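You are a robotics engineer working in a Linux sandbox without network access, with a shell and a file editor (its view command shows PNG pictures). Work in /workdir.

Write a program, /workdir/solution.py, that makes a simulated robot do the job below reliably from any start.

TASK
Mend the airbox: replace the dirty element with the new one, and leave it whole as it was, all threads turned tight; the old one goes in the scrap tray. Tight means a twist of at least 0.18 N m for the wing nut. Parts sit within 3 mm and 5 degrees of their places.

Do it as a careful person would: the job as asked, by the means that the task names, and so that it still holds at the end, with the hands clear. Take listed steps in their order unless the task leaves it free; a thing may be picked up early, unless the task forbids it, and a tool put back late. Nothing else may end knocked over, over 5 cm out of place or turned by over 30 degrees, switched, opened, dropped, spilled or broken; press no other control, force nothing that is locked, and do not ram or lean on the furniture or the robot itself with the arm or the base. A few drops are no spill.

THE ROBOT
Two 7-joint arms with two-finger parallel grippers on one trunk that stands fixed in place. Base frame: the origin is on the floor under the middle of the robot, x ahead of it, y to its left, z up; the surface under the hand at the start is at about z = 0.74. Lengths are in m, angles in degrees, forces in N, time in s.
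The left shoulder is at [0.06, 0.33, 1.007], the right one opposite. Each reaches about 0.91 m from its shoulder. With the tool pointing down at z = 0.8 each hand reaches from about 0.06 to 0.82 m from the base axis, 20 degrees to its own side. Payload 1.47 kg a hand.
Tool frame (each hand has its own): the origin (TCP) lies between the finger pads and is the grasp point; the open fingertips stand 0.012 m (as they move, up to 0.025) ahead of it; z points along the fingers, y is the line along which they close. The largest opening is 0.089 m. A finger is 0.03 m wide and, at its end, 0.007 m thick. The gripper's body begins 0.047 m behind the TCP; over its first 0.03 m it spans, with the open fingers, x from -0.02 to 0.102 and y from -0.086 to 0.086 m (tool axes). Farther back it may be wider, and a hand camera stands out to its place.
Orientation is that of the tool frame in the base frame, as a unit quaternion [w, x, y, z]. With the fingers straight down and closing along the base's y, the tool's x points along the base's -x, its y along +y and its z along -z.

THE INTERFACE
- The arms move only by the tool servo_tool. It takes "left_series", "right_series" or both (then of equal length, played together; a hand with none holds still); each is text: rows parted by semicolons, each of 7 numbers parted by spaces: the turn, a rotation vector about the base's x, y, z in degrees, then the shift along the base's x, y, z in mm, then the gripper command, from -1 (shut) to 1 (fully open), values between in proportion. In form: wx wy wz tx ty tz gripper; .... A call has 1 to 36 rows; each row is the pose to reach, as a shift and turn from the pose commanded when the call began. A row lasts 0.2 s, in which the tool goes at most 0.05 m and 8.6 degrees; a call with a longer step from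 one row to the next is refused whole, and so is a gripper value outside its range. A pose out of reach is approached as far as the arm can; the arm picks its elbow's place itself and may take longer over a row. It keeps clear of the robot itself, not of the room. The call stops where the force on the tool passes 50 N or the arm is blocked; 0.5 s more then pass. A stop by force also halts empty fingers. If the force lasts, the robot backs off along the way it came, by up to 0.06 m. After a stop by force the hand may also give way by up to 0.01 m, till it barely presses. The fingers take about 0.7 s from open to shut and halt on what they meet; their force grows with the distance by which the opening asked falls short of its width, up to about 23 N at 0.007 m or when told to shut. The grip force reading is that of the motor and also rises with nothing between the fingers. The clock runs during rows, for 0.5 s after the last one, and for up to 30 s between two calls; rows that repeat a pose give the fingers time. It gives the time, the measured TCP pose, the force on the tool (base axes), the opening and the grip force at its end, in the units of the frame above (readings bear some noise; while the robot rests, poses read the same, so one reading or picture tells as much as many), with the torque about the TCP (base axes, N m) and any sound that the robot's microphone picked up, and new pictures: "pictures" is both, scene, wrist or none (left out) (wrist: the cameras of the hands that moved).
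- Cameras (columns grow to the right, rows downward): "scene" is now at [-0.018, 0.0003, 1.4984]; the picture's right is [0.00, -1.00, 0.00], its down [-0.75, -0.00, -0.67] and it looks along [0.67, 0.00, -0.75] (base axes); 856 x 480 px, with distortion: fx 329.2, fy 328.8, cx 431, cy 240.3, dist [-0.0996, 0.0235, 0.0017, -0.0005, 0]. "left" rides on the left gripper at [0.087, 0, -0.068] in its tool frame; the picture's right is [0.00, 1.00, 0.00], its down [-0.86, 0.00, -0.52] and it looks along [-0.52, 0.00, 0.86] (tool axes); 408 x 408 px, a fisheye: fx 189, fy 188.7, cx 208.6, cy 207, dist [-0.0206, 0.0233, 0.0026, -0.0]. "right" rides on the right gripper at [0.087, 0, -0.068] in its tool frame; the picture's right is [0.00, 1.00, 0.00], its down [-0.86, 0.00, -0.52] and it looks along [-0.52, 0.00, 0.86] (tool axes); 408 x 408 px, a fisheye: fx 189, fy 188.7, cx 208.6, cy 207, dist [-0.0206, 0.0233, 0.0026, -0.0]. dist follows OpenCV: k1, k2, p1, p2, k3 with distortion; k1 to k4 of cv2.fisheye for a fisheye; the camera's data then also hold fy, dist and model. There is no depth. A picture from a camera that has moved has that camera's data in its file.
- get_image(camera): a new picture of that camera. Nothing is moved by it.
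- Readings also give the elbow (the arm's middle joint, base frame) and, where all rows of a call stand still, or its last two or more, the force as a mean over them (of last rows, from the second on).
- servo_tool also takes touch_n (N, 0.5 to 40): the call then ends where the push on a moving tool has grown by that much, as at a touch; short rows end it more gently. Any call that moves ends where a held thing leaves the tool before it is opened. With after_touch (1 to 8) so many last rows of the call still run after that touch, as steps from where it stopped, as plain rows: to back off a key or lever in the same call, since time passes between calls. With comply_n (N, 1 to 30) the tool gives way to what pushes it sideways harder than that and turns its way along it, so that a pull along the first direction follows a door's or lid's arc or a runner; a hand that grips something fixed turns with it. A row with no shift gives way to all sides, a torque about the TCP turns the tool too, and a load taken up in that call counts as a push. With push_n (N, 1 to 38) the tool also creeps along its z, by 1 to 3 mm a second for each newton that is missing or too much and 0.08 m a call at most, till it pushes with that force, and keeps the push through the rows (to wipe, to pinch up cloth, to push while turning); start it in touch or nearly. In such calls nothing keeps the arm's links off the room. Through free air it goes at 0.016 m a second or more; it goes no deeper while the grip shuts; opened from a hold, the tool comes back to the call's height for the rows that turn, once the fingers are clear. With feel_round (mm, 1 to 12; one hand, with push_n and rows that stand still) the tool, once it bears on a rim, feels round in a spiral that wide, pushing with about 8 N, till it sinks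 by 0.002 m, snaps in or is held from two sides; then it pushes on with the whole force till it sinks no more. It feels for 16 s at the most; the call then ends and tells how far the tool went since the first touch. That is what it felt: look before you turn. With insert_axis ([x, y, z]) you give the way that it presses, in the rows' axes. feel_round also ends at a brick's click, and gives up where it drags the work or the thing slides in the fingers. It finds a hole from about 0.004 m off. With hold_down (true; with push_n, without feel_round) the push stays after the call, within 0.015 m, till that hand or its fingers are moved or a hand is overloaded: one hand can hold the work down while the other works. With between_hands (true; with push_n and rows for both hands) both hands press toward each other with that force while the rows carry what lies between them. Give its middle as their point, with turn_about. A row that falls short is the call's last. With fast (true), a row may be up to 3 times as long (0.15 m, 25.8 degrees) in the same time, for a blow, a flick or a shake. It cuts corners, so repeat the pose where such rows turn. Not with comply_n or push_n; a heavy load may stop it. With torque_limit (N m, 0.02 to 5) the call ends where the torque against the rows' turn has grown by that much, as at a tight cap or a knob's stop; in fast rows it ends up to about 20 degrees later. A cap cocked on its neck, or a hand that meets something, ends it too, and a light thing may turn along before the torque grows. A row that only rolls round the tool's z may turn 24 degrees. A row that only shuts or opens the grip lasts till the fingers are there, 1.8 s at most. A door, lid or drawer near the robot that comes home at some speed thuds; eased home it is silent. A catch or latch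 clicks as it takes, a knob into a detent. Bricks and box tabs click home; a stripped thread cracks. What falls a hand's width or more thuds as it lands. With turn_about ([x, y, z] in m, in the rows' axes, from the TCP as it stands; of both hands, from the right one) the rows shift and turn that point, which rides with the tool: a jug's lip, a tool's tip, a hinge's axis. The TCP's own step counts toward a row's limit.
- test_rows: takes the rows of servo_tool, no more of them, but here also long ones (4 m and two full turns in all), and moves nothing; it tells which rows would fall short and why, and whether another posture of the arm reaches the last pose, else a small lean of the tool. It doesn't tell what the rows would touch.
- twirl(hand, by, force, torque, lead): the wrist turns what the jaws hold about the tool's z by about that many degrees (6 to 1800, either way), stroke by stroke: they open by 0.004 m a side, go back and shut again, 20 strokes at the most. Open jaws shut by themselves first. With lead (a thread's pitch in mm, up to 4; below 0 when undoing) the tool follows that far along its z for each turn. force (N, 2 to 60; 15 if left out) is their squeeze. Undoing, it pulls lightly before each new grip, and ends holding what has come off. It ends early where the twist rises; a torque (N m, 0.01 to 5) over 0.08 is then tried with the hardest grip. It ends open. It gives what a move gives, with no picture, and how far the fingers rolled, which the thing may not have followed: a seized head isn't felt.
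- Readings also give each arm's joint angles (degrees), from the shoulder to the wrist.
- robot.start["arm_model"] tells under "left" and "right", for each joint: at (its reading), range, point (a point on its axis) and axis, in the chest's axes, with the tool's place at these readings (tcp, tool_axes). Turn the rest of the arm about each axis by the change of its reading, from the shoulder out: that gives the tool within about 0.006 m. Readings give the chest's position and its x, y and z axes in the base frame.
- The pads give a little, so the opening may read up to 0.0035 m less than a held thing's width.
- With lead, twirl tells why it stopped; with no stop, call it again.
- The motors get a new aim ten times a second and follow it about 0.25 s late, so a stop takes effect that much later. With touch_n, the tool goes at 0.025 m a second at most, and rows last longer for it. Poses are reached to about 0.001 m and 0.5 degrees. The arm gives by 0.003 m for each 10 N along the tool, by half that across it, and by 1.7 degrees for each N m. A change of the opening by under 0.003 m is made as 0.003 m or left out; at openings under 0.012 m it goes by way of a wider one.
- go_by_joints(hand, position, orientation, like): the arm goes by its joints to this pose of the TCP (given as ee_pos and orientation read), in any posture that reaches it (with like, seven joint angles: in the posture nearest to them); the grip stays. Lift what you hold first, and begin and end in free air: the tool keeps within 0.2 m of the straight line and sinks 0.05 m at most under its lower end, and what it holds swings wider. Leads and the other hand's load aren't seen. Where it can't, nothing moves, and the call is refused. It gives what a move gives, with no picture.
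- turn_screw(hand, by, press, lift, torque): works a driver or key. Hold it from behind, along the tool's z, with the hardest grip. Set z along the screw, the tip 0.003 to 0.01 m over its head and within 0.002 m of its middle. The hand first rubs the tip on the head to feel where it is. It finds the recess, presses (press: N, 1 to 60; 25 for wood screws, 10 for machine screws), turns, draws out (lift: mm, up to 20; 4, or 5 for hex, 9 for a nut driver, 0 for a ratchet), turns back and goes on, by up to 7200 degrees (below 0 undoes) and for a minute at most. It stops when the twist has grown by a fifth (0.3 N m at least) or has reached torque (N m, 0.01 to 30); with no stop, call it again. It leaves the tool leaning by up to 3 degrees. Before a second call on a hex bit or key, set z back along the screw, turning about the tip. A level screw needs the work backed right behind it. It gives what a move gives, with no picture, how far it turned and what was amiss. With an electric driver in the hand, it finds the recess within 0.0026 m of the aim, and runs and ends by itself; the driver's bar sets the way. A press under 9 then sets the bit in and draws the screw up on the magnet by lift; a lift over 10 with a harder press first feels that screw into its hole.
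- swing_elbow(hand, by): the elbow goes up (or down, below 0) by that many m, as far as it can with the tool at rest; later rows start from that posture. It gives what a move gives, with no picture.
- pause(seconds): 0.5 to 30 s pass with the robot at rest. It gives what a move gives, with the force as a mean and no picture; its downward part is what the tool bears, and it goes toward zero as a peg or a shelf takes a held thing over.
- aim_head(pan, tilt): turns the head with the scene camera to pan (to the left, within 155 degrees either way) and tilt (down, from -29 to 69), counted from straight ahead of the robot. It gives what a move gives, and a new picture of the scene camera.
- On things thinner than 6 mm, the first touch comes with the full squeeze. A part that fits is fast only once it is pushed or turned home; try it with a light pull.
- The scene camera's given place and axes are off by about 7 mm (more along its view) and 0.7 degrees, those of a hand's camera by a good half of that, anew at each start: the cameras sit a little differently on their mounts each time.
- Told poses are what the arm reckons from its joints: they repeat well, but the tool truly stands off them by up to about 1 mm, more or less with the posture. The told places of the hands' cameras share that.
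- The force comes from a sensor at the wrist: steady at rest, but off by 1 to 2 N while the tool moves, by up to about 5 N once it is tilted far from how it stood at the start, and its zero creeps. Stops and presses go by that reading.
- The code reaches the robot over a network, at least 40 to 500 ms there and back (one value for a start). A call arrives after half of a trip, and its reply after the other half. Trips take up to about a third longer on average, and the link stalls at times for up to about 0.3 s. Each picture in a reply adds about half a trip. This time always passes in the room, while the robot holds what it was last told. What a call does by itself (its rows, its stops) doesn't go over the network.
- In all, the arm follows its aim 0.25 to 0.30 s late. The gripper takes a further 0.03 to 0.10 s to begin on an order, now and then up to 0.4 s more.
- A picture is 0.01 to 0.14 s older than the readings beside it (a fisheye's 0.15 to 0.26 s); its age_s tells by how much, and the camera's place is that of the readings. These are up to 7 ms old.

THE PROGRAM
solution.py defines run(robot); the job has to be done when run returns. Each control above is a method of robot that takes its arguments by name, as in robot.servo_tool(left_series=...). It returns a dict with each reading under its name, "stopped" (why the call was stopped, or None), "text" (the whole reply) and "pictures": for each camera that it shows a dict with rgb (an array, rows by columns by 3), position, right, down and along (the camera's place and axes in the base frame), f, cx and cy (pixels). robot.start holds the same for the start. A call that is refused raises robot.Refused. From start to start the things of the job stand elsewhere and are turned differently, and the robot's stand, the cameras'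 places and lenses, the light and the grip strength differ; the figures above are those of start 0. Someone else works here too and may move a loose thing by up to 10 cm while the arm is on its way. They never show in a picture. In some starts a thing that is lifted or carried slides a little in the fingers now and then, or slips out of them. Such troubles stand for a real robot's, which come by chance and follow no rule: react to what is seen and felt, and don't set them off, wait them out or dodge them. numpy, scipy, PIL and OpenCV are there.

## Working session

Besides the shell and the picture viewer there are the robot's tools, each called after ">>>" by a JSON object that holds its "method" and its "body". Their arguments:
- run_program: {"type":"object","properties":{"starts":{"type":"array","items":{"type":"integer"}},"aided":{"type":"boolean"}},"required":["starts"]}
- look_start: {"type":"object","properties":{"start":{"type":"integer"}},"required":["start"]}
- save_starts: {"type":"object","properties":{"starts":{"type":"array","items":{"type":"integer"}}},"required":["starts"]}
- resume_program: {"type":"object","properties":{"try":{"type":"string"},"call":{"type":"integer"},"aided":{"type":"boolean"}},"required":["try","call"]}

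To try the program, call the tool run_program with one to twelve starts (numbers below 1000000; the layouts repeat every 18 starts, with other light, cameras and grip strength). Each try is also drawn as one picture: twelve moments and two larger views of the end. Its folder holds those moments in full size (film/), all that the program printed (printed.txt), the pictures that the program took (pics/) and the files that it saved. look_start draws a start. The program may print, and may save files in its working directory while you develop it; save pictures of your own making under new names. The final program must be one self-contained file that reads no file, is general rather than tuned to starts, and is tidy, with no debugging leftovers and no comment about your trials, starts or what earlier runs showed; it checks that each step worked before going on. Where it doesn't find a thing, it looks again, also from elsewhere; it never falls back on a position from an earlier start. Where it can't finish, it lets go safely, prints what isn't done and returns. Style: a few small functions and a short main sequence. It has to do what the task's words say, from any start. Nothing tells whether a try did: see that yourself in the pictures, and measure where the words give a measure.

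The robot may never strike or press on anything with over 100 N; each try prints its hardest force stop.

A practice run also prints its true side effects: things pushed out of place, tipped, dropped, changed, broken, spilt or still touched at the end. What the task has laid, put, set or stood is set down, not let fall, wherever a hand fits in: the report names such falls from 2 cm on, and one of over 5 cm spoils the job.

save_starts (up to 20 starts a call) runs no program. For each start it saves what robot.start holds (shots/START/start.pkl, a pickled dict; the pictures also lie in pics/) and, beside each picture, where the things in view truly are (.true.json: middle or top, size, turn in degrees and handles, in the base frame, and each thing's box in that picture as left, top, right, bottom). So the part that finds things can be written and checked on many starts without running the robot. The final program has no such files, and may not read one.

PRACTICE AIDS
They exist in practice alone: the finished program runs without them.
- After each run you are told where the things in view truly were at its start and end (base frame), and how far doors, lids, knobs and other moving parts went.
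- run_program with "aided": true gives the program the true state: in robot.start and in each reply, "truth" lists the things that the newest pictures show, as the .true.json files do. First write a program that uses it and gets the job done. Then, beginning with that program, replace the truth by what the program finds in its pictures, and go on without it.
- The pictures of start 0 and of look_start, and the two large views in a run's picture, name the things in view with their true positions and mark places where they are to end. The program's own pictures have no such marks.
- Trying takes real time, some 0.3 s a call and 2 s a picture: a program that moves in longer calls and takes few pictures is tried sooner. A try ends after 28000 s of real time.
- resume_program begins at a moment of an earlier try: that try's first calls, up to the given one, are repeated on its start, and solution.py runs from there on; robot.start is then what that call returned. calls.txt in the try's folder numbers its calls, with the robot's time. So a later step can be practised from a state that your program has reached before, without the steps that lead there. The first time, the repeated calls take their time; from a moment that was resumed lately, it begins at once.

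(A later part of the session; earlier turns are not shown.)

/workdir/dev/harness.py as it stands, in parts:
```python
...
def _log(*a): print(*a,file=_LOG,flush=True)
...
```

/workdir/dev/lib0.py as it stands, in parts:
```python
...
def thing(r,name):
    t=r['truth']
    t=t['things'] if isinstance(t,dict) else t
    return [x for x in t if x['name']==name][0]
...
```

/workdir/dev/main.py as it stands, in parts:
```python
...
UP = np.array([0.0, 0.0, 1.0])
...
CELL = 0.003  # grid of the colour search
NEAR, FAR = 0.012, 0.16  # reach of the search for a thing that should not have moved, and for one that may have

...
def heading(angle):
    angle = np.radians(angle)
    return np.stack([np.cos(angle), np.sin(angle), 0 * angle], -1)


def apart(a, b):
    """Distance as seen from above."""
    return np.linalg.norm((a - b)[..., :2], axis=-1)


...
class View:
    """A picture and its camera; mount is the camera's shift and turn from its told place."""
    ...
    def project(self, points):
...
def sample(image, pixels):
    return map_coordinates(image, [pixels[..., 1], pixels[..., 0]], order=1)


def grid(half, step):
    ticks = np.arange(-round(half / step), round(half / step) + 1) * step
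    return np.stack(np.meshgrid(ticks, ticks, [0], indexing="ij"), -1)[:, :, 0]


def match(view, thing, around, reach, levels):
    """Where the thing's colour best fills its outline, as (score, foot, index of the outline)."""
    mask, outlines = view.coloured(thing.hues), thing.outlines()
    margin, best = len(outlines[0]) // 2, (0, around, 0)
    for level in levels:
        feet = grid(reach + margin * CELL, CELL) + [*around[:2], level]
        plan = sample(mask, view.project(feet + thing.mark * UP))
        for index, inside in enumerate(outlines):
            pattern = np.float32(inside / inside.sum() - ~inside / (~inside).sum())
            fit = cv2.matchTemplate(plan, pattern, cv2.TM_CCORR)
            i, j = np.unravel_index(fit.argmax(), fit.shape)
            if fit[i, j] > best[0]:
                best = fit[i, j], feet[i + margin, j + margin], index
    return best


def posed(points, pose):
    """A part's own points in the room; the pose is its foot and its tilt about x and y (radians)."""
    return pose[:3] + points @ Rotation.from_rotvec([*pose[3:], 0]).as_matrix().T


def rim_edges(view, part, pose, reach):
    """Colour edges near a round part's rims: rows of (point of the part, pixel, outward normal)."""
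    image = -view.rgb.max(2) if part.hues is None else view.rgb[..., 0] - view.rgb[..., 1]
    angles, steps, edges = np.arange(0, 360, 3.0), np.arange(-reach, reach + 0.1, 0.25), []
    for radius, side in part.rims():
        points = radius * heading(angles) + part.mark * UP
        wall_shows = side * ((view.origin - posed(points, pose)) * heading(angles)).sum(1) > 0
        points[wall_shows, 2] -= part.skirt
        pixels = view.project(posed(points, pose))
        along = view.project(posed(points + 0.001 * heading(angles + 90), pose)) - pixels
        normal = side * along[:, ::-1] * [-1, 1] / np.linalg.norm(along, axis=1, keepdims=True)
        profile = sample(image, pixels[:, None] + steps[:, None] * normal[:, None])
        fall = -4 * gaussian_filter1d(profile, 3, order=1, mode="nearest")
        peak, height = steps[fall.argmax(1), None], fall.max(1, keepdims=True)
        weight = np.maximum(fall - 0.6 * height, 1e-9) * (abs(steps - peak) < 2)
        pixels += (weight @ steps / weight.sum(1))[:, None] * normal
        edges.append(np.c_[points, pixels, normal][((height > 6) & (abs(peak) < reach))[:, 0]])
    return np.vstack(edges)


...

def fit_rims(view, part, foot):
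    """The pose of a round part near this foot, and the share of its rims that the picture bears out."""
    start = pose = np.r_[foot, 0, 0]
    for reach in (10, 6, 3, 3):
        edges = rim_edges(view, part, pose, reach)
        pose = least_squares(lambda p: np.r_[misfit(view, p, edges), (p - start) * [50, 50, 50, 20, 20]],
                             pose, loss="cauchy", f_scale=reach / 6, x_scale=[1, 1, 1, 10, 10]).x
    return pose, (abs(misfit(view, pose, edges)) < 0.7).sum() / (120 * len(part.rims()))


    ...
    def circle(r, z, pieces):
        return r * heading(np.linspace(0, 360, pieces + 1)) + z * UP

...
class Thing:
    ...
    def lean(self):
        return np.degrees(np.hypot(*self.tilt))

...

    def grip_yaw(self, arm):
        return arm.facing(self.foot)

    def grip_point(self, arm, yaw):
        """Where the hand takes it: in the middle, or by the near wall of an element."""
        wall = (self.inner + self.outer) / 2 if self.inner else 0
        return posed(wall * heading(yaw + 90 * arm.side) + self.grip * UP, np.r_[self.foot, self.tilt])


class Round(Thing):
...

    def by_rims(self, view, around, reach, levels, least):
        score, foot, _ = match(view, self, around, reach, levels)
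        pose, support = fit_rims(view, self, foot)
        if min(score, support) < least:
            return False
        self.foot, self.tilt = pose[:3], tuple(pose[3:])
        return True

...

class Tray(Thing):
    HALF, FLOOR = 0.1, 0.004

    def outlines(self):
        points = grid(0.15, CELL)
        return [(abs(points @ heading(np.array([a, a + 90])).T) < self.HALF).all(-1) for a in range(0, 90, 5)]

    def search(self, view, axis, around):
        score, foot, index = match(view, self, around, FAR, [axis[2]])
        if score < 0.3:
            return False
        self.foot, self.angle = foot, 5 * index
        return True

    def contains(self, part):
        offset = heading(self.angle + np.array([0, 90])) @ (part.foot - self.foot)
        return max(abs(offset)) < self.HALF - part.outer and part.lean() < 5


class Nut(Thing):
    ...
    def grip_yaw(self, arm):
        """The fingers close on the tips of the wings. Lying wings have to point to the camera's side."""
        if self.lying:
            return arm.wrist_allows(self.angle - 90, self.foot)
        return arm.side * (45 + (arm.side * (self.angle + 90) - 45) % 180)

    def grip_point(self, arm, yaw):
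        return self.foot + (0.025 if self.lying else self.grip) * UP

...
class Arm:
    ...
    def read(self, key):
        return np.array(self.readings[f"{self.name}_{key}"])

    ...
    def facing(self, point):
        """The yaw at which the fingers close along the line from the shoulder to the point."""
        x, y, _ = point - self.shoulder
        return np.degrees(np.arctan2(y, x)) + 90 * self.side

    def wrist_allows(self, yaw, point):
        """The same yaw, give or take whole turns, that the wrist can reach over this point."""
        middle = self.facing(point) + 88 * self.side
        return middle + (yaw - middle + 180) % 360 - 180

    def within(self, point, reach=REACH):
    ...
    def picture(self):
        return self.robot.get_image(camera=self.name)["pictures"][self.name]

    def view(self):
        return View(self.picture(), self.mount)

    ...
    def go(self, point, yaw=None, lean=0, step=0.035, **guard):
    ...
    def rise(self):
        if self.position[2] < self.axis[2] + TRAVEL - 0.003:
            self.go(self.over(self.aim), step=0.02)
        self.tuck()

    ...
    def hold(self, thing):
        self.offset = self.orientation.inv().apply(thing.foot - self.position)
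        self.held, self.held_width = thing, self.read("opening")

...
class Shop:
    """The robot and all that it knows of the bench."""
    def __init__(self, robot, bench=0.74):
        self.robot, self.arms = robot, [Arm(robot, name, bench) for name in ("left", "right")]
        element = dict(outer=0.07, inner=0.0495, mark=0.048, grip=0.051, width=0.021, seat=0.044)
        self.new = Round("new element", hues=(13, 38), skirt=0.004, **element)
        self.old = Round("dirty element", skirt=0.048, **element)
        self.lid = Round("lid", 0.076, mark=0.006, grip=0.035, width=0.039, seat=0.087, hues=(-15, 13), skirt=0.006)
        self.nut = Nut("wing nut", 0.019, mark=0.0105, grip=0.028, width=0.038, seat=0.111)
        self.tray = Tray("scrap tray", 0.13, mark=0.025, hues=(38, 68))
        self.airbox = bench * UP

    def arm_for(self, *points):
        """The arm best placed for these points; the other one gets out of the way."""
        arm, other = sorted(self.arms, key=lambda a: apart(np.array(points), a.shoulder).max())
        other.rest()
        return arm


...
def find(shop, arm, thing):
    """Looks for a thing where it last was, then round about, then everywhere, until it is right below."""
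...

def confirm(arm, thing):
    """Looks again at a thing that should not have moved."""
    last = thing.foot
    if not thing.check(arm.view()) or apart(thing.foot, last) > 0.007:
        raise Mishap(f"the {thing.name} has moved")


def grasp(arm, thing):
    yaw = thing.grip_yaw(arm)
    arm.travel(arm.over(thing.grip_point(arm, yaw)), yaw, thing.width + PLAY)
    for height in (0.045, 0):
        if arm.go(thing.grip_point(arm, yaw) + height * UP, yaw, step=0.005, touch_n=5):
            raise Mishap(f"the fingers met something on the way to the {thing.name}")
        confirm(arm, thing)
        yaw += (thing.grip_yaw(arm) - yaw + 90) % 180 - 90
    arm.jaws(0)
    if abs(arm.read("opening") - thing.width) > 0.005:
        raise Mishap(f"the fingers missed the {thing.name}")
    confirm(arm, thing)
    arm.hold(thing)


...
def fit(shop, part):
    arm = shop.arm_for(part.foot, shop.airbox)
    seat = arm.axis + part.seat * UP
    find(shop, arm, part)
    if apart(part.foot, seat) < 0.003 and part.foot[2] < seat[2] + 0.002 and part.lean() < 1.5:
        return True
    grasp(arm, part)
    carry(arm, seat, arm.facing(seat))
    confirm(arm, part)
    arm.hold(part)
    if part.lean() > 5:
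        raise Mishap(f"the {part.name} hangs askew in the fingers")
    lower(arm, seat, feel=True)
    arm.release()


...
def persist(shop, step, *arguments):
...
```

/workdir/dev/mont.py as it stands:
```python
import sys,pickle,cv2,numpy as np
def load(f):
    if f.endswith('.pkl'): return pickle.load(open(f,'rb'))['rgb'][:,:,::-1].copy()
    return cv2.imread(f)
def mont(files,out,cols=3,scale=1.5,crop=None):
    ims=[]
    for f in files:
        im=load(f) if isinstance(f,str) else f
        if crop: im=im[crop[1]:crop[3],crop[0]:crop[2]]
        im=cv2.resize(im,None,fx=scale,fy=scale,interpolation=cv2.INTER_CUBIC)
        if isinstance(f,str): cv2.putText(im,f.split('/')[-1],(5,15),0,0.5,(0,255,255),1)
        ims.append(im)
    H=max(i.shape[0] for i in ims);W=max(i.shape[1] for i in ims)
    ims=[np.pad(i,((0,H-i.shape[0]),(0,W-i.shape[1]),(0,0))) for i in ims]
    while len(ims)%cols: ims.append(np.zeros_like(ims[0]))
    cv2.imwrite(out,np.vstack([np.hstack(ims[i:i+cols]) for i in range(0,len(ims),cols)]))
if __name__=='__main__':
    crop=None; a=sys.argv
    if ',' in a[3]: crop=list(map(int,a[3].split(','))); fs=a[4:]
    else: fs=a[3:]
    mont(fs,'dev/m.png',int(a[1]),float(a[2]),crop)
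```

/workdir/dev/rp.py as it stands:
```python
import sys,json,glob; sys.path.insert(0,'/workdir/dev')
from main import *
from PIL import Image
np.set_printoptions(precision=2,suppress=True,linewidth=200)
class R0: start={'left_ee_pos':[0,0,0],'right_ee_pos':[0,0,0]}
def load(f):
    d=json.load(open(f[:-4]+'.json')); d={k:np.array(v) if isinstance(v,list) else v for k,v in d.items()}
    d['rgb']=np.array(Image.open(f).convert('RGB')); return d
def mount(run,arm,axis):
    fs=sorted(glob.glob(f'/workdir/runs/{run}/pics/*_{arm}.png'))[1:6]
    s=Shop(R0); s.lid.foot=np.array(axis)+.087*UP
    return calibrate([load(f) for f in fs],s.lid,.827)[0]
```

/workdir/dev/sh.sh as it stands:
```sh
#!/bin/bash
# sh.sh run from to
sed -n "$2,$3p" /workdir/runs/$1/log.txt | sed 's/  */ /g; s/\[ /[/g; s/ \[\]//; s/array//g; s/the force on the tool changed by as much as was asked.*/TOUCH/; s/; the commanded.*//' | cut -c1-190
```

```bash
cd /workdir; for r in 028_start37 028_start48 028_start50 029_start53; do echo == $r; n=$(grep -n 'MISHAP the lid slipped' runs/$r/log.txt | head -1 | cut -d: -f1); bash dev/sh.sh $r $((n-3)) $((n+22)) | cut -c1-130; done; python3 -c "
import json
for t in json.load(open('shots/0/pics/000_scene.true.json')): print(t)" | cut -c1-400; cat dev/e8.py
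```

```text
== 028_start37
 SEE lid True check q 0.77 0.86 [624.5 -100.6 827.4] lean 0.1 ang 0 None
287 r [624.7 -100.2 862.4] d [-0.1 0.3 -0.1] yaw -68 op 39.7 F [-0.3 0.4 0.2] Tz 0.0 J7 -86.3 ey -270 
 SEE lid True check q 0.73 0.87 [624.2 -100.8 827.7] lean 0.2 ang 0 None
MISHAP the lid slipped out of the fingers
289 r [624.7 -100.2 930.3] d [0. 0. 0.] yaw -68 op 0.0 F [-0.5 0.1 -0.2] Tz 0.0 J7 -87.2 ey -274 5 (right hand): the held thing le
 TUCK left [-69.9 373.9 1271. ] [-69.9 373.9 1271. ] [-0.3 -0.2 -0.1]
291 r [624.8 -100.1 930.4] d [0.1 0.1 0.1] yaw -68 op 20.8 F [-0.4 0.1 -0.1] Tz 0.0 J7 -87.2 ey -274 
292 r [624.8 -100.1 930.4] d [0.7 0.5 0.1] yaw -68 op 60.2 F [-0.5 0.1 0. ] Tz -0.01 J7 -87.2 ey -274 
 SEE lid True search q 0.89 1.00 [624.3 -101.2 827.4] lean 0.6 ang 0 None
293 r [624.3 -101.1 930.3] d [-0.3 -0.1 0. ] yaw -68 op 60.2 F [-0.6 0. 0. ] Tz 0.0 J7 -86.8 ey -274 
295 r [624.4 -101. 907.2] d [-0.2 -0. -0.2] yaw -68 op 60.2 F [-0.5 -0.3 0.2] Tz -0.01 J7 -86.4 ey -274 ['touch_n'] 
 SEE lid True check q 0.86 0.90 [624.3 -101.1 827.5] lean 0.3 ang 0 None
298 r [623.9 -100.6 862.8] d [-0.5 0.4 0.3] yaw -68 op 60.2 F [-0.7 0. -0.1] Tz -0.01 J7 -86.0 ey -271 ['touch_n'] 
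 SEE lid True check q 0.78 0.86 [623.8 -101. 827.8] lean 0.5 ang 0 None
299 r [624.6 -100.3 863. ] d [0.2 0.7 0.5] yaw -68 op 39.7 F [1.3 0.8 -0.1] Tz 0.0 J7 -86.1 ey -271 
 SEE lid True check q 0.73 0.86 [623.9 -100.9 827.8] lean 0.1 ang 0 None
301 r [624.3 -100.9 929.9] d [-0.1 0.1 -0.4] yaw -68 op 39.7 F [-0.3 0. -2.5] Tz -0.02 J7 -86.6 ey -275 
304 r [425.4 -34.1 930.1] d [-0.4 0. -0.2] yaw -51 op 39.7 F [-0.5 0.1 -2.2] Tz -0.01 J7 -88.9 ey -292 
306 r [425.7 -33.3 808.3] d [-0.1 0.8 -0.3] yaw -51 op 39.7 F [-0.3 -0.1 -2.3] Tz -0.01 J7 -83.9 ey -271 
309 r [425.7 -33.9 775.9] d [0. 0. 0.] yaw -51 op 39.7 F [-0.4 0.1 -2.4] Tz -0.01 J7 -82.6 ey -263 ['touch_n'] 13 (right hand): TO
310 r [425.8 -33.8 776.1] d [0.1 0.1 0.2] yaw -51 op 60.5 F [-0.4 0. 0. ] Tz -0.02 J7 -82.6 ey -263 
 TUCK left [-69.9 373.9 1271. ] [-69.9 373.9 1271. ] [-0.3 -0.3 -0.1]
313 r [425.8 -34.4 930.3] d [0.1 -0.5 0. ] yaw -51 op 60.5 F [-0.7 0.1 -0.2] Tz -0.01 J7 -89.3 ey -293 
314 r [425.4 -34.9 930.6] d [0. -0.3 0.3] yaw -51 op 60.5 F [-0.4 0. 0. ] Tz -0.01 J7 -89.1 ey -293 
 SEE lid True search q 0.91 1.00 [425.2 -34.5 740.1] lean 0.9 ang 0 None
STEP scrap_element [([625.5, -100.1, 740.3]), ([625.1, -99.8, 740.3])] [398.6 -246.8 740.3]
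== 028_start48
 SEE lid True check q 0.80 0.86 [383.6 -34.9 740.2] lean 0.2 ang 0 None
397 l [383.6 -34.7 775.7] d [-0.3 0.4 0.3] yaw 42 op 39.2 F [-0.3 -0.2 -0.3] Tz 0.01 J7 -81.3 ey 239 
 SEE lid True check q 0.77 0.84 [383. -34.3 740.4] lean 0.2 ang 0 None
MISHAP the lid slipped out of the fingers
398 l [382.5 -34.5 852.7] d [0. 0. 0.] yaw 42 op 0.0 F [-0.1 -0.1 -0.6] Tz 0.0 J7 -84.8 ey 262 5 (left hand): the held thing left 
400 l [382.7 -34.7 853.1] d [0.2 -0.2 0.4] yaw 42 op 20.9 F [-0.2 -0.2 -0.3] Tz 0.0 J7 -84.8 ey 261 
401 l [382.3 -34.6 930.2] d [-0.2 -0.1 0.2] yaw 42 op 20.9 F [-0.3 -0.2 -0.4] Tz 0.0 J7 -87.6 ey 277 
402 l [382. -33.8 930.2] d [0.2 0.1 0.2] yaw 42 op 60.1 F [-0.4 -0.3 -0.3] Tz 0.0 J7 -87.7 ey 278 
 SEE lid True search q 0.91 1.00 [382.9 -33.7 739.8] lean 0.1 ang 0 None
404 l [383.1 -33.6 930. ] d [0.2 0.1 0. ] yaw 41 op 60.1 F [-0.6 0. -0.3] Tz 0.01 J7 -88.7 ey 278 
409 l [383. -34.4 819.6] d [0.1 -0.7 -0.2] yaw 42 op 60.1 F [-0.5 0. -0.3] Tz -0.01 J7 -83.1 ey 253 ['touch_n'] 
 SEE lid True check q 0.92 0.89 [382.6 -33.6 740.4] lean 0.2 ang 0 None
412 l [382.9 -33.3 775.3] d [0.4 0.4 -0.1] yaw 42 op 60.1 F [-0.6 -0.1 -0.5] Tz 0.01 J7 -80.9 ey 241 ['touch_n'] 
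 SEE lid True check q 0.80 0.86 [382.3 -33.8 740.5] lean 0.2 ang 0 None
414 l [382.8 -33.2 775.4] d [0.3 0.5 -0. ] yaw 42 op 39.2 F [-0.2 -0.4 -0.5] Tz 0.0 J7 -80.9 ey 241 
 SEE lid True check q 0.78 0.84 [381.9 -33.4 740.4] lean 0.2 ang 0 None
416 l [382.5 -33.3 930.2] d [-0. 0.4 0.2] yaw 42 op 39.2 F [-0.6 -0.1 -2.5] Tz 0.0 J7 -87.7 ey 278 
419 l [575.4 51.5 930. ] d [-0.5 0.6 0. ] yaw 61 op 38.1 F [-0.4 -0.2 -2.7] Tz -0.01 J7 -85.9 ey 270 
421 l [576. 51.1 894.9] d [0.1 0.2 -0.3] yaw 62 op 38.1 F [-0.3 0. -2.5] Tz 0.0 J7 -85.0 ey 268 
 SEE lid True check q 0.76 0.81 [575.8 51.7 859.4] lean 0.5 ang 0 None
424 l [575.4 50.3 862.9] d [0. 0. 0.] yaw 62 op 38.1 F [-0.5 0. -2.3] Tz 0.0 J7 -84.4 ey 265 ['touch_n'] 13 (left hand): TOUCH
425 l [575.5 50.2 863.1] d [0.1 -0.1 0.2] yaw 62 op 58.7 F [-0.4 0. -0.3] Tz -0.01 J7 -84.4 ey 265 
427 l [575.2 50.7 930.4] d [-0.2 0.4 0.4] yaw 62 op 58.7 F [-0.3 -0.1 -0.4] Tz 0.0 J7 -85.3 ey 271 
428 l [575.4 50.6 930.2] d [0.1 -0.1 0.2] yaw 61 op 58.7 F [-0.2 -0.2 -0.4] Tz 0.0 J7 -85.9 ey 270 
 SEE lid True search q 0.90 0.94 [575.7 50.7 827. ] lean 0.1 ang 0 None
STEP fasten_nut [([575.1, 50.6, 740. ]), ([574.7, 50. , 740. ])] [374.7 232.6 740. ]
== 028_start50
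 SEE lid True check q 0.81 0.86 [526.7 248. 740.7] lean 0.2 ang 0 None
441 l [526.7 248.6 775.6] d [-0.2 0.3 0.1] yaw 80 op 39.3 F [0.1 -0.4 -0.4] Tz 0.01 J7 -89.2 ey 305 
 SEE lid True check q 0.77 0.87 [526.3 248.1 740.6] lean 0.2 ang 0 None
MISHAP the lid slipped out of the fingers
444 l [526.8 248.2 868.7] d [0. 0. 0.] yaw 80 op 0.0 F [0. -0.3 0.2] Tz 0.0 J7 -89.4 ey 314 5 (left hand): the held thing left the
445 l [526.7 248.5 868.5] d [-0.1 0.3 -0.2] yaw 80 op 20.8 F [-0.2 -0.2 -0.2] Tz 0.0 J7 -89.4 ey 314 
447 l [526.8 248. 930.6] d [0. -0.2 0.3] yaw 80 op 20.8 F [0. -0.4 -0.4] Tz 0.0 J7 -89.5 ey 318 
448 l [526.8 248.2 930.4] d [0.3 0.6 0.1] yaw 80 op 60.1 F [-0.2 -0.2 -0.3] Tz -0.01 J7 -90.0 ey 319 
 SEE lid True search q 0.91 1.00 [527.3 247.3 740. ] lean 0.1 ang 0 None
450 l [527.3 246.9 930.4] d [0. -0.4 0.1] yaw 80 op 60.1 F [-0.1 -0.4 0. ] Tz 0.01 J7 -90.0 ey 318 
456 l [527.6 247.5 820.3] d [0.3 0.2 0.3] yaw 80 op 60.1 F [-0.1 -0.4 -0.2] Tz 0.01 J7 -90.4 ey 310 ['touch_n'] 
 SEE lid True check q 0.92 0.90 [527.4 247.7 740.5] lean 0.1 ang 0 None
459 l [527.4 247.3 775.2] d [0. -0.4 -0.3] yaw 80 op 60.1 F [-0.3 -0.2 0. ] Tz 0.0 J7 -89.6 ey 306 ['touch_n'] 
 SEE lid True check q 0.80 0.86 [527.7 247.3 740.6] lean 0.2 ang 0 None
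462 l [527.3 247.6 775.5] d [-0.1 -0.1 -0. ] yaw 80 op 38.0 F [-0.9 0.2 -0.1] Tz 0.0 J7 -89.3 ey 306 
 SEE lid True check q 0.77 0.85 [527.3 247.9 740.7] lean 0.2 ang 0 None
465 l [527.5 247.7 930.5] d [0.1 -0. 0.2] yaw 80 op 38.0 F [-0.2 -0.2 -2.4] Tz 0.0 J7 -89.7 ey 319 
468 l [675.3 100.3 930.3] d [0.3 0.4 0. ] yaw 69 op 38.0 F [-0.5 -0.3 -2.3] Tz 0.0 J7 -87.8 ey 258 
470 l [675.3 99.7 895. ] d [0.3 -0.2 -0.4] yaw 69 op 38.0 F [-0.5 -0.1 -2.5] Tz 0.01 J7 -87.8 ey 259 
 SEE lid True check q 0.77 0.82 [675.1 99.8 860.1] lean 0.5 ang 0 None
474 l [675.3 99.6 862.5] d [0. 0. 0.] yaw 69 op 38.0 F [-0.8 -0.5 -2.1] Tz 0.02 J7 -87.3 ey 257 ['touch_n'] 13 (left hand): TOUCH
475 l [675.3 99.6 862.7] d [0. 0. 0.2] yaw 69 op 58.7 F [0. -0.3 -0.5] Tz 0.01 J7 -87.3 ey 257 
477 l [675.6 99.8 931.1] d [0.3 0.2 0.8] yaw 69 op 58.7 F [-0.1 -0.2 -0.1] Tz 0.0 J7 -87.6 ey 259 
478 l [675.7 100. 930.7] d [0.4 0.1 0.4] yaw 69 op 58.7 F [0. -0.3 -0.4] Tz 0.0 J7 -87.6 ey 259 
 SEE lid True search q 0.91 1.00 [675.1 100.2 827.3] lean 0.2 ang 0 None
STEP fasten_nut [([675. , 100.2, 740.3]), ([675.4, 100. , 740.3])] [417. 16.5 740.3]
== 029_start53
 SEE lid True check q 0.74 0.85 [365.8 -11.4 740.9] lean 0.1 ang 0 None
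381 r [364.5 -11.5 775.5] d [-1. 0.2 -0. ] yaw -43 op 38.3 F [-0.2 0. 0.1] Tz 0.0 J7 -85.9 ey -251 
 SEE lid True check q 0.70 0.86 [365. -12.3 740.8] lean 0.1 ang 0 None
MISHAP the lid slipped out of the fingers
383 r [364.9 -11.5 872.5] d [0. 0. 0.] yaw -44 op 0.0 F [-0.2 -0.2 -0.3] Tz 0.0 J7 -89.6 ey -286 6 (right hand): the held thing le
384 r [364.9 -11.2 872.8] d [0. 0.3 0.3] yaw -44 op 20.8 F [-0.3 0.1 -0.3] Tz 0.0 J7 -89.6 ey -286 
385 r [364.9 -12.2 930.6] d [0. -0.7 0.3] yaw -44 op 20.8 F [-0.2 0. -0.3] Tz -0.01 J7 -90.9 ey -301 
386 r [364.8 -12.1 930.6] d [-0.4 0.2 0.3] yaw -44 op 60.1 F [-0.2 0.1 -0.2] Tz 0.0 J7 -90.3 ey -301 
 SEE lid True search q 0.87 1.00 [364.9 -11.6 740.4] lean 0.6 ang 0 None
387 r [365.1 -12.1 930.7] d [-0.2 -0.5 0.4] yaw -43 op 60.1 F [-0.2 0.1 -0.1] Tz 0.0 J7 -91.2 ey -300 
393 r [365.3 -11.5 820.3] d [0. 0.1 -0.1] yaw -44 op 60.1 F [-0.2 0. -0.1] Tz 0.0 J7 -87.3 ey -269 ['touch_n'] 
 SEE lid True check q 0.87 0.90 [364.9 -11.5 740.5] lean 0.3 ang 0 None
396 r [364.9 -11.5 775.5] d [-0.2 0. 0. ] yaw -44 op 60.1 F [-0.1 0. 0. ] Tz 0.0 J7 -85.6 ey -252 ['touch_n'] 
 SEE lid True check q 0.74 0.86 [365.1 -11.4 740.6] lean 0.1 ang 0 None
398 r [364.9 -11.5 775.6] d [-0.2 0. 0.1] yaw -44 op 38.3 F [0.2 0.2 0. ] Tz 0.0 J7 -85.6 ey -252 
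 SEE lid True check q 0.71 0.87 [364.8 -11.7 740.5] lean 0.1 ang 0 None
400 r [365.2 -12.1 930.2] d [0.1 -0.6 -0.1] yaw -44 op 38.3 F [-0.1 0. -2.4] Tz 0.0 J7 -91.0 ey -301 
403 r [574.9 -0.3 929.8] d [-0.1 0. -0.5] yaw -57 op 38.3 F [0. -0.1 -2.2] Tz 0.0 J7 -87.4 ey -239 
404 r [574.5 -0.8 895.8] d [-0.5 -0.5 0.3] yaw -57 op 38.3 F [0. 0. -2.4] Tz 0.0 J7 -87.9 ey -234 
 SEE lid True check q 0.59 0.78 [574.1 -1. 860.4] lean 0.7 ang 0 None
408 r [575.1 -0.7 867.5] d [0. 0. 0.] yaw -57 op 38.0 F [0. 0. -2.1] Tz 0.01 J7 -87.7 ey -231 ['touch_n'] 12 (right hand): TOUCH
420 r [576. -2.1 863.1] d [0. 0. 0.] yaw -57 op 38.0 F [-0.4 1. -1.5] Tz -0.01 J7 -88.0 ey -232 ['push_n', 'feel_round'] 3 (right 
422 r [576.1 -2. 863.1] d [0. 0. 0.] yaw -57 op 38.0 F [-0.5 0.2 -1.9] Tz -0.01 J7 -88.0 ey -232 ['touch_n'] 3 (right hand): TOUCH
423 r [576.1 -2. 863.3] d [0. 0. 0.2] yaw -57 op 58.7 F [-0.1 -0.2 -0.2] Tz 0.0 J7 -88.0 ey -232 
424 r [575.9 -1.8 930.5] d [-0.2 0.2 0.2] yaw -57 op 58.7 F [0. -0.1 -0.1] Tz 0.0 J7 -87.5 ey -239 
425 r [575.8 -1.8 930. ] d [0.3 -0.2 -0.3] yaw -57 op 58.7 F [0. -0.1 0.1] Tz 0.0 J7 -87.5 ey -238 
time_s
things

def run(robot):
    """Lays the nut down somewhere (or drops it), then lets the real recovery stand it up."""
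    shop=Shop(robot); rng=np.random.default_rng(int(abs(robot.start['left_ee_pos'][0])*1e6))
    persist(shop,survey); persist(shop,remove_nut); nut=shop.nut
    def tr(A):
        r=robot.get_image(camera=A.name); t=[t for t in r['truth'] if t['name']=='wing nut']; return t and (t[0]['centre'],t[0]['tilt'])
    def upright(shop):
        arm=shop.arm_for(nut.foot,shop.airbox); find(shop,arm,nut); grasp(arm,nut)
        if nut.lying: return stand_up(arm)
        return True
    persist(shop,upright)
    for i in range(4):
        A=[a for a in shop.arms if a.held]
        if not A: print('not held'); break
        A=A[0]
        try:
            c=A.within(A.axis+rng.uniform(.2,.25)*heading(180+rng.uniform(-20,40)),.6); y=A.facing(c)+A.side*rng.uniform(0,120)
            A.travel(c+.19*UP,y); A.go(c+rng.uniform(.1,.17)*UP,y,rng.uniform(20,45))
            A.held=None; A.jaws(.06); A.rise()
        except Mishap as e: print('setup',e)
        t=tr(A); ok=persist(shop,upright); print(i,'dropped at',c.round(2),'->',t,'recovered',ok,flush=True)
```

```bash
cd /workdir; cp dev/main.py dev/main_031.py; grep -B3 'held thing left' runs/*/log.txt | grep -o 'HELD [a-z ]* err\|MISHAP.*slipped' | sort | uniq -c; python3 - <<'E'
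s=open('dev/main.py').read()
def rep(a,b):
    global s
    assert s.count(a)==1,a
    s=s.replace(a,b)
posed='''def posed(points, pose):
    """A part's own points in the room; the pose is its foot and its tilt about x and y (radians)."""
    return pose[:3] + points @ Rotation.from_rotvec([*pose[3:], 0]).as_matrix().T


'''
rep(posed,'')
rep('def match(view, thing, around, reach, levels):','''def tilted(points, tilt):
    """The points turned about x and y (radians)."""
    return points @ Rotation.from_rotvec([*tilt, 0]).as_matrix().T


def posed(points, pose):
    """A part's own points in the room; the pose is its foot and its tilt."""
    return pose[:3] + tilted(points, pose[3:])


def match(view, thing, around, reach, levels, tilt=(0, 0)):''')
rep('''        feet = grid(reach + margin * CELL, CELL) + [*around[:2], level]
        plan = sample(mask, view.project(feet + thing.mark * UP))
''','''        feet = tilted(grid(reach + margin * CELL, CELL), tilt) + [*around[:2], level]
        plan = sample(mask, view.project(feet + tilted(thing.mark * UP, tilt)))
''')
rep('''((view.origin - posed(points, pose)) * heading(angles)).sum(1) > 0''','''((view.origin - posed(points, pose)) * tilted(heading(angles), pose[3:])).sum(1) > 0''')
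rep('''def fit_rims(view, part, foot):
    """The pose of a round part near this foot, and the share of its rims that the picture bears out."""
    start = pose = np.r_[foot, 0, 0]
''','''def fit_rims(view, part, start):
    """The pose of a round part near this one, and the share of its rims that the picture bears out."""
    pose = start
''')
open('dev/main.py','w').write(s)
E
cd dev; cat > t32.py <<'E'
from rp import *
import time
m=mount('031_start108','left',[.675,.05,.74])
s=Shop(R0); lid=s.lid; axis=np.array([.675,.05,.74]); around=np.array([.6,.06,.85])
levels=axis[2] + np.arange(0, lid.seat + 0.04, 0.0145)
for n in (144,159,162,165,169):
    v=View(load(f'/workdir/runs/031_start108/pics/{n}_left.png'),m); print(n); t0=time.time()
    for tilt in [(0,0),*0.6*heading(np.arange(0,360,60))[:,:2]]:
        sc,ft,_=match(v,lid,around,FAR,levels,tilt); p,sup=fit_rims(v,lid,np.r_[ft,tilt])
        red=sample(v.rgb[...,0]-v.rgb[...,1],v.project(posed(grid(.004,.001)+.024*UP,p)))
        print('   ',np.degrees(tilt),'%.2f %.2f'%(sc,sup),p[:3]*1000,np.degrees(p[3:]),'centre',posed(.012*UP,p)*1000,'red %.0f %.0f'%(red.min(),red.max()))
    print(time.time()-t0)
E
python3 t32.py
```

```text
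      1 HELD lid err
     16 HELD wing nut err
      5 MISHAP the lid slipped
     11 MISHAP the wing nut slipped
144
    [0. 0.] 0.82 0.75 [679.02  46.72 823.67] [ 0.28 -0.07] centre [679.01  46.66 835.67] red 51 116
    [34.38  0.  ] 0.57 0.75 [690.01  58.78 814.33] [2.33 0.17] centre [690.04  58.29 826.32] red 83 127
    [17.19 29.77] 0.49 0.72 [739.75 116.72 771.01] [10.06  2.  ] centre [740.16 114.62 782.81] red 87 104
    [-17.19  29.77] 0.55 0.12 [634.28  -4.53 854.53] [-8.77 33.21] centre [640.82  -2.8  864.43] red 89 110
    [-34.38   0.  ] 0.48 0.51 [778.23  65.68 771.5 ] [-19.77 -13.65] centre [775.46  69.7  782.46] red 124 129
    [-17.19 -29.77] 0.54 0.45 [700.82  38.7  815.72] [-12.57  -7.06] centre [699.36  41.3  827.34] red 119 129
    [ 17.19 -29.77] 0.51 0.75 [679.2   46.8  823.59] [ 0.33 -0.08] centre [679.18  46.73 835.59] red 51 116
0.5390121936798096
159
    [0. 0.] 0.81 0.90 [578.2   57.07 787.71] [36.19 14.06] centre [580.92  50.06 797.06] red 112 125
    [34.38  0.  ] 0.92 0.89 [578.2   57.09 787.69] [36.16 14.06] centre [580.93  50.08 797.05] red 112 125
    [17.19 29.77] 0.74 0.91 [578.19  57.06 787.75] [36.2  14.09] centre [580.92  50.04 797.1 ] red 112 125
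    [-17.19  29.77] 0.59 0.50 [634.53 120.45 713.95] [ 2.4  14.88] centre [637.61 119.96 725.53] red 101 112
    [-34.38   0.  ] 0.57 0.71 [561.14  70.24 782.58] [ -7.45 -41.21] centre [553.25  71.67 791.52] red 60 134
    [-17.19 -29.77] 0.89 1.00 [563.57  69.24 788.15] [ -8.45 -38.55] centre [556.12  70.87 797.41] red 60 126
    [ 17.19 -29.77] 0.85 1.00 [563.58  69.24 788.13] [ -8.44 -38.55] centre [556.13  70.87 797.39] red 60 126
0.5176920890808105
162
    [0. 0.] 0.60 0.90 [564.    70.06 788.04] [ -8.19 -38.46] centre [556.56  71.64 797.32] red 3 132
    [34.38  0.  ] 0.68 0.75 [583.42  53.24 779.3 ] [62.64 30.28] centre [588.31  43.12 783.49] red 127 132
    [17.19 29.77] 0.57 0.47 [621.22  99.   743.24] [48.93 30.68] centre [626.61  90.41 749.64] red 98 106
    [-17.19  29.77] 0.50 0.42 [569.03  73.9  744.66] [-18.47 -28.7 ] centre [563.37  77.54 754.6 ] red 73 92
    [-34.38   0.  ] 0.53 0.45 [565.59  76.92 739.82] [-14.42 -24.38] centre [560.69  79.82 750.39] red 77 97
    [-17.19 -29.77] 0.72 0.90 [564.06  69.94 788.46] [ -8.34 -38.5 ] centre [556.62  71.55 797.74] red 3 130
    [ 17.19 -29.77] 0.71 0.90 [564.06  69.94 788.46] [ -8.33 -38.5 ] centre [556.62  71.55 797.73] red 3 130
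0.591705322265625
165
    [0. 0.] 0.82 0.91 [575.55  56.62 788.35] [35.23  4.17] centre [576.37  49.71 798.13] red 120 128
    [34.38  0.  ] 0.90 0.91 [575.56  56.64 788.32] [35.18  4.16] centre [576.38  49.74 798.1 ] red 120 128
    [17.19 29.77] 0.72 0.91 [575.55  56.62 788.38] [35.23  4.21] centre [576.38  49.7  798.15] red 120 128
    [-17.19  29.77] 0.57 0.91 [575.53  56.69 787.53] [35.08  3.82] centre [576.28  49.8  797.32] red 120 127
    [-34.38   0.  ] 0.57 0.96 [564.6   68.72 785.91] [ -9.04 -36.83] centre [557.43  70.48 795.37] red 44 121
    [-17.19 -29.77] 0.89 0.96 [563.62  68.84 787.84] [ -8.32 -38.43] centre [556.19  70.44 797.12] red 45 117
    [ 17.19 -29.77] 0.87 0.96 [563.63  68.83 787.81] [ -8.28 -38.42] centre [556.2   70.43 797.1 ] red 45 117
0.5188071727752686
169
    [0. 0.] 0.64 0.44 [631.84 154.44 711.29] [ 23.64 -30.34] centre [625.95 149.85 720.69] red 87 93
    [34.38  0.  ] 0.71 0.73 [582.34  52.2  780.36] [62.92 25.22] centre [586.48  41.89 784.9 ] red 110 129
    [17.19 29.77] 0.53 0.44 [636.53 150.84 708.37] [51.69 -9.45] centre [634.82 141.47 715.67] red 86 93
    [-17.19  29.77] 0.50 0.18 [571.35  34.51 753.98] [-9.13 37.69] centre [578.65  36.28 763.33] red 106 130
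    [-34.38   0.  ] 0.53 0.47 [567.92  73.12 756.8 ] [-15.34 -27.29] centre [562.48  76.17 767.06] red 75 109
    [-17.19 -29.77] 0.75 0.83 [563.96  69.9  788.54] [ -8.29 -38.5 ] centre [556.52  71.51 797.82] red 14 120
    [ 17.19 -29.77] 0.73 0.83 [563.96  69.91 788.53] [ -8.29 -38.5 ] centre [556.52  71.51 797.81] red 14 120
0.5914561748504639
```

```bash
cd /workdir/dev; cat > t33.py <<'E'
from rp import *
import main_031 as old
m=mount('031_start108','left',[.675,.05,.74])
s=old.Shop(R0); lid=s.lid; axis=np.array([.675,.05,.74])
for n in (144,146,149,151,153):
    p=load(f'/workdir/runs/031_start108/pics/{n}_left.png'); v=old.View(p,m)
    sc,ft,_=old.match(v,lid,axis,FAR,axis[2] + np.arange(0, lid.seat + 0.04, 0.0145)); q,sup=old.fit_rims(v,lid,ft)
    print(n,v.origin*1000,sc,sup,q[:3]*1000,np.degrees(q[3:]))
E
python3 t33.py; cd ..; P=runs/031_start108/pics; python3 dev/mont.py 3 1.2 $P/144_left.png $P/146_left.png $P/149_left.png
```

```text
144 [ 393.97 -164.32 1001.96] 0.82463235 0.75 [679.02  46.72 823.67] [ 0.28 -0.07]
146 [ 640.14  -24.13 1001.44] 0.9111396 0.9666666666666667 [674.07  50.18 826.43] [-0.83  0.04]
149 [638.04 -24.23 978.94] 0.8884719 0.8916666666666667 [674.02  49.63 827.18] [-0.56  0.21]
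151 [637.62 -24.74 934.05] 0.73942447 0.8583333333333333 [674.13  49.79 827.38] [-0.2   0.43]
153 [638.11 -25.13 934.05] 0.7196493 0.8333333333333334 [673.41  49.88 827.02] [-0.13  0.31]
```

View /workdir/dev/m.png

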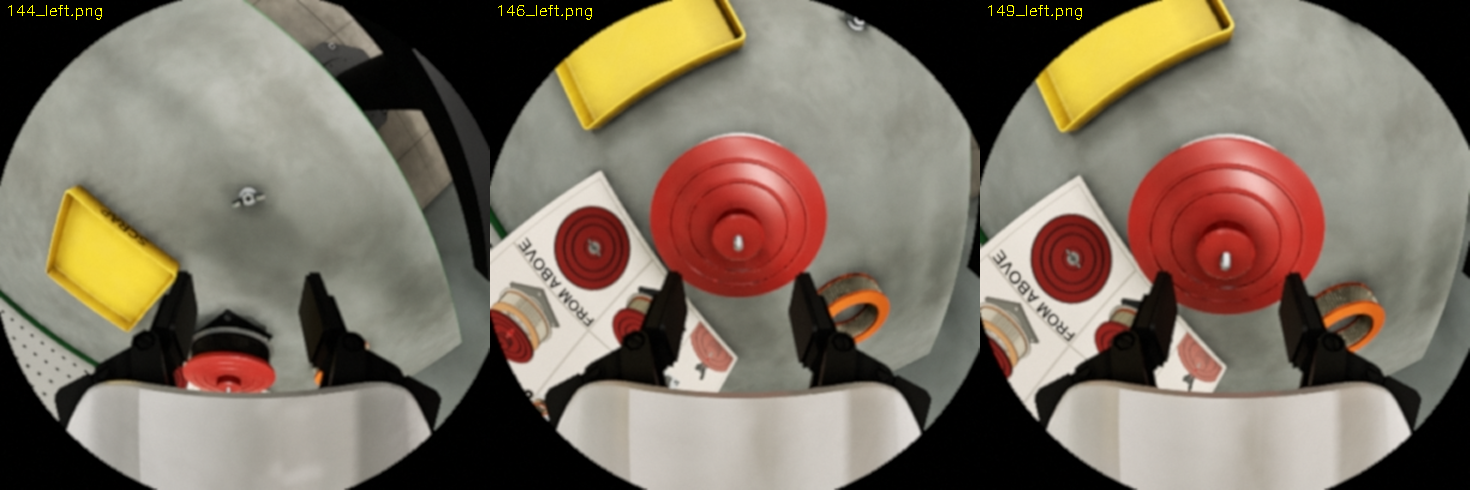

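```bash
cd /workdir; python3 - <<'E'
s=open('dev/main.py').read()
def rep(a,b):
    global s
    assert s.count(a)==1,a
    s=s.replace(a,b)
rep('''NEAR, FAR =''','''ASKEW = 5  # a part that leans more than this is not level
NEAR, FAR =''')
rep('''    def grip_yaw(self, arm):
        return arm.facing(self.foot)
''','''    def grip_yaw(self, arm):
        """The fingers close across the slope of a thing that leans."""
        if self.lean() < ASKEW:
            return arm.facing(self.foot)
        return arm.wrist_allows(np.degrees(np.arctan2(-self.tilt[0], self.tilt[1])), self.foot, period=180)

    def grip_lean(self, yaw):
        return 0 if self.lean() < ASKEW else np.degrees(self.tilt @ heading(yaw + 90)[:2])
''')
a=s.index('    def by_rims(self'); b=s.index('class Tray(Thing)')
s=s[:a]+'''    def pose_near(self, view, around, reach, levels, tilt):
        """The best pose for a first guess at the tilt, as (how well the picture bears it out, pose)."""
        score, foot, _ = match(view, self, around, reach, levels, tilt)
        pose, support = fit_rims(view, self, np.r_[foot, tilt])
        return min(score, support), pose

    def best_pose(self, view, around, levels):
        return self.pose_near(view, around, FAR, levels, (0, 0))

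    def accept(self, score, pose, least):
        if score >= least:
            self.foot, self.tilt = pose[:3], pose[3:]
        return score >= least

    def search(self, view, axis, around):
        return self.accept(*self.best_pose(view, around, axis[2] + np.arange(0, self.seat + 0.04, 0.0145)), 0.35)

    def check(self, view):
        return self.accept(*self.pose_near(view, self.foot, NEAR, [self.foot[2]], self.tilt), 0.2)


class Lid(Round):
    KNOB = 0.024

    def hole_shows(self, view, pose):
        pixels = view.project(posed(grid(0.004, 0.001) + self.KNOB * UP, pose))
        redness = sample(view.rgb[..., 0] - view.rgb[..., 1], pixels)
        return redness.min() < 0.65 * redness.max()

    def best_pose(self, view, around, levels):
        """It may lean on something. Two tilts fit its rim alike; the hole in its knob tells the true one."""
        tilts = [(0, 0), *0.6 * heading(np.arange(0, 360, 60))[:, :2]]
        fits = [self.pose_near(view, around, FAR, levels, tilt) for tilt in tilts]
        return max(fits, key=lambda fit: fit[0] + 0.25 * self.hole_shows(view, fit[1]))


'''+s[b:]
rep('self.lid = Round("lid"','self.lid = Lid("lid"')
rep('part.outer and part.lean() < 5','part.outer and part.lean() < ASKEW')
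rep('if part.lean() > 5:','if part.lean() > ASKEW:')
rep('''    def wrist_allows(self, yaw, point):
        """The same yaw, give or take whole turns, that the wrist can reach over this point."""
        middle = self.facing(point) + 88 * self.side
        return middle + (yaw - middle + 180) % 360 - 180
''','''    def wrist_allows(self, yaw, point, period=360):
        """The same yaw, give or take whole periods, that the wrist reaches best over this point."""
        middle = self.facing(point) + 88 * self.side
        return middle + (yaw - middle + period / 2) % period - period / 2
''')
rep('''        if arm.go(thing.grip_point(arm, yaw) + height * UP, yaw, step=0.005, touch_n=5):
''','''        lean = thing.grip_lean(yaw)
        if arm.go(thing.grip_point(arm, yaw) + tilted(height * UP, thing.tilt), yaw, lean, step=0.005, touch_n=5):
''')
rep('''    confirm(arm, thing)
    arm.hold(thing)


def carry''','''    confirm(arm, thing)
    arm.hold(thing)
    thing.tilt = thing.tilt - np.radians(lean) * heading(arm.yaw + 90)[:2]  # as it will hang from an upright hand


def carry''')
open('dev/main.py','w').write(s)
E
awk 'length>120' dev/main.py
cat > dev/e10.py <<'E'

def run(robot):
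    """Drops the lid on its way from the airbox, then lets the real recovery put it back."""
    shop=Shop(robot); rng=np.random.default_rng(int(abs(robot.start['left_ee_pos'][0])*1e6))
    persist(shop,survey); persist(shop,remove_nut); lid=shop.lid
    def tr(A):
        r=robot.get_image(camera='scene'); out=[]
        for t in r['truth']:
            if t['name'] in('airbox lid','dirty element'): out.append((np.round((np.array(t['centre'])-A.axis)*1000),t['tilt']))
        return out
    def take(shop):
        arm=shop.arm_for(shop.airbox); find(shop,arm,lid); grasp(arm,lid); arm.rise(); return True
    for i in range(6):
        if not persist(shop,take): break
        A=[a for a in shop.arms if a.held][0]
        a=rng.uniform(135,225); d=rng.uniform(.01,.11); n=int(d/.02)+1
        rows=[np.r_[0,0,0,1000*d*k/n*heading(a),-1] for k in range(1,n+1)]+[np.r_[0,0,0,1000*(d+.01*k)*heading(a),.4] for k in range(1,3)]
        A.readings=robot.servo_tool(**{A.name+'_series':';'.join(' '.join('%.2f'%v for v in r) for r in rows)})
        A.aim=A.position; A.opening=.062; A.held=None; lid.foot=A.position-.035*UP
        robot.pause(seconds=1); t=tr(A); _log('DROP',i,t)
        ok=persist(shop,remove_lid); print(i,'dropped %.0f at %.0f'%(d*1000,a),'->',t,'recovered',ok,flush=True)
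        if not ok or not persist(shop,fit,lid): break
E
cat dev/main.py dev/harness.py dev/e10.py > solution.py; cd dev; cat > t34.py <<'E'
# the new lid search against the old on every stored hover picture of a lid
from rp import *
import main_031 as old, re, os
D=[]
for run in sorted(glob.glob('/workdir/runs/031_start*')):
    run=os.path.basename(run); L=sorted(glob.glob(f'/workdir/runs/{run}/pics/*_left.png'))+sorted(glob.glob(f'/workdir/runs/{run}/pics/*_right.png'))
    for f in L:
        p=load(f)
        if abs(p['position'][2]-.998)>.008: continue
        v=View(p); a=old.Shop(R0).lid; b=Shop(R0).lid; axis=np.array([0,0,.74])
        hand=p['position']+.087*np.r_[p['along'][:2]/np.linalg.norm(p['along'][:2]),0]
        if not a.search(v,axis,hand) or apart(a.foot,hand)>.03: continue
        ok=b.search(v,axis,hand); d=np.linalg.norm(a.foot-b.foot)*1000; D.append(d)
        if not ok or d>.5 or not b.hole_shows(v,np.r_[b.foot,b.tilt]): print(run,f[-13:],ok,a.foot*1000,'%.1f'%a.lean(),b.foot*1000,'%.1f'%b.lean(),b.hole_shows(v,np.r_[b.foot,b.tilt]))
print(len(D),np.percentile(D,[50,90,100]))
E
python3 t34.py
```

```text
031_start109 164_right.png True [ 433.9  -179.98  747.58] 0.6 [ 430.27 -172.04  744.89] 34.3 True
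031_start109 225_right.png True [ 433.76 -180.15  747.66] 0.6 [ 430.05 -172.07  744.97] 34.5 True
111 [0.   0.01 9.29]
```

```bash
cd /workdir/dev; cat > t35.py <<'E'
from rp import *
m=mount('031_start109','right',[.625,-.1,.74]); print(m*1000)
lid=Shop(R0).lid; around=np.array([.434,-.18,.74]); levels=.74 + np.arange(0, lid.seat + 0.04, 0.0145)
for mm in (np.zeros(6),m):
    v=View(load(f'/workdir/runs/031_start109/pics/164_right.png'),mm); im=cv2.resize(v.picture['rgb'][:,:,::-1],None,fx=4,fy=4,interpolation=cv2.INTER_CUBIC)
    for tilt in [(0,0),*0.6*heading(np.arange(0,360,60))[:,:2]]:
        sc,ft,_=match(v,lid,around,FAR,levels,tilt); p,sup=fit_rims(v,lid,np.r_[ft,tilt])
        red=sample(v.rgb[...,0]-v.rgb[...,1],v.project(posed(grid(.004,.001)+.024*UP,p)))
        print('   ',np.degrees(tilt),'%.2f %.2f'%(sc,sup),p[:3]*1000,np.degrees(p[3:]),'red %.0f %.0f'%(red.min(),red.max()))
        cv2.circle(im,tuple(np.int32((v.project(posed(.024*UP,p))+.5)*4)),3,(0,255,0) if np.hypot(*p[3:])<.1 else (255,255,0),-1)
cv2.imwrite('m.png',im[350:1100,450:1200])
E
python3 t35.py
```

```text
[-4.53  0.36  9.08 -0.79 -9.35 -1.31]
    [0. 0.] 0.86 1.00 [ 433.9  -179.98  747.58] [-0.11  0.55] red 34 134
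    [34.38  0.  ] 0.63 1.00 [ 433.9  -179.98  747.57] [-0.12  0.54] red 34 134
    [17.19 29.77] 0.66 0.52 [ 478.94 -213.45  694.03] [ 7.81 27.84] red 124 128
    [-17.19  29.77] 0.75 1.00 [ 430.27 -172.07  744.86] [-31.32 -13.75] red 66 119
    [-34.38   0.  ] 0.87 1.00 [ 430.26 -172.03  744.89] [-31.41 -13.74] red 66 118
    [-17.19 -29.77] 0.82 1.00 [ 430.26 -172.06  744.87] [-31.32 -13.78] red 66 118
    [ 17.19 -29.77] 0.69 1.00 [ 430.26 -172.06  744.87] [-31.33 -13.78] red 66 118
    [0. 0.] 0.89 1.00 [ 433.73 -185.18  739.94] [0.08 0.13] red 34 134
    [34.38  0.  ] 0.63 1.00 [ 433.73 -185.18  739.95] [0.1  0.13] red 34 134
    [17.19 29.77] 0.66 0.51 [ 478.81 -218.79  687.31] [ 8.67 27.18] red 124 128
    [-17.19  29.77] 0.75 1.00 [ 433.74 -185.17  739.95] [0.08 0.15] red 34 134
    [-34.38   0.  ] 0.86 1.00 [ 430.08 -177.24  737.27] [-31.15 -14.25] red 66 118
    [-17.19 -29.77] 0.83 1.00 [ 430.07 -177.27  737.24] [-31.07 -14.29] red 66 118
    [ 17.19 -29.77] 0.69 1.00 [ 433.73 -185.18  739.96] [0.1  0.14] red 34 134
```

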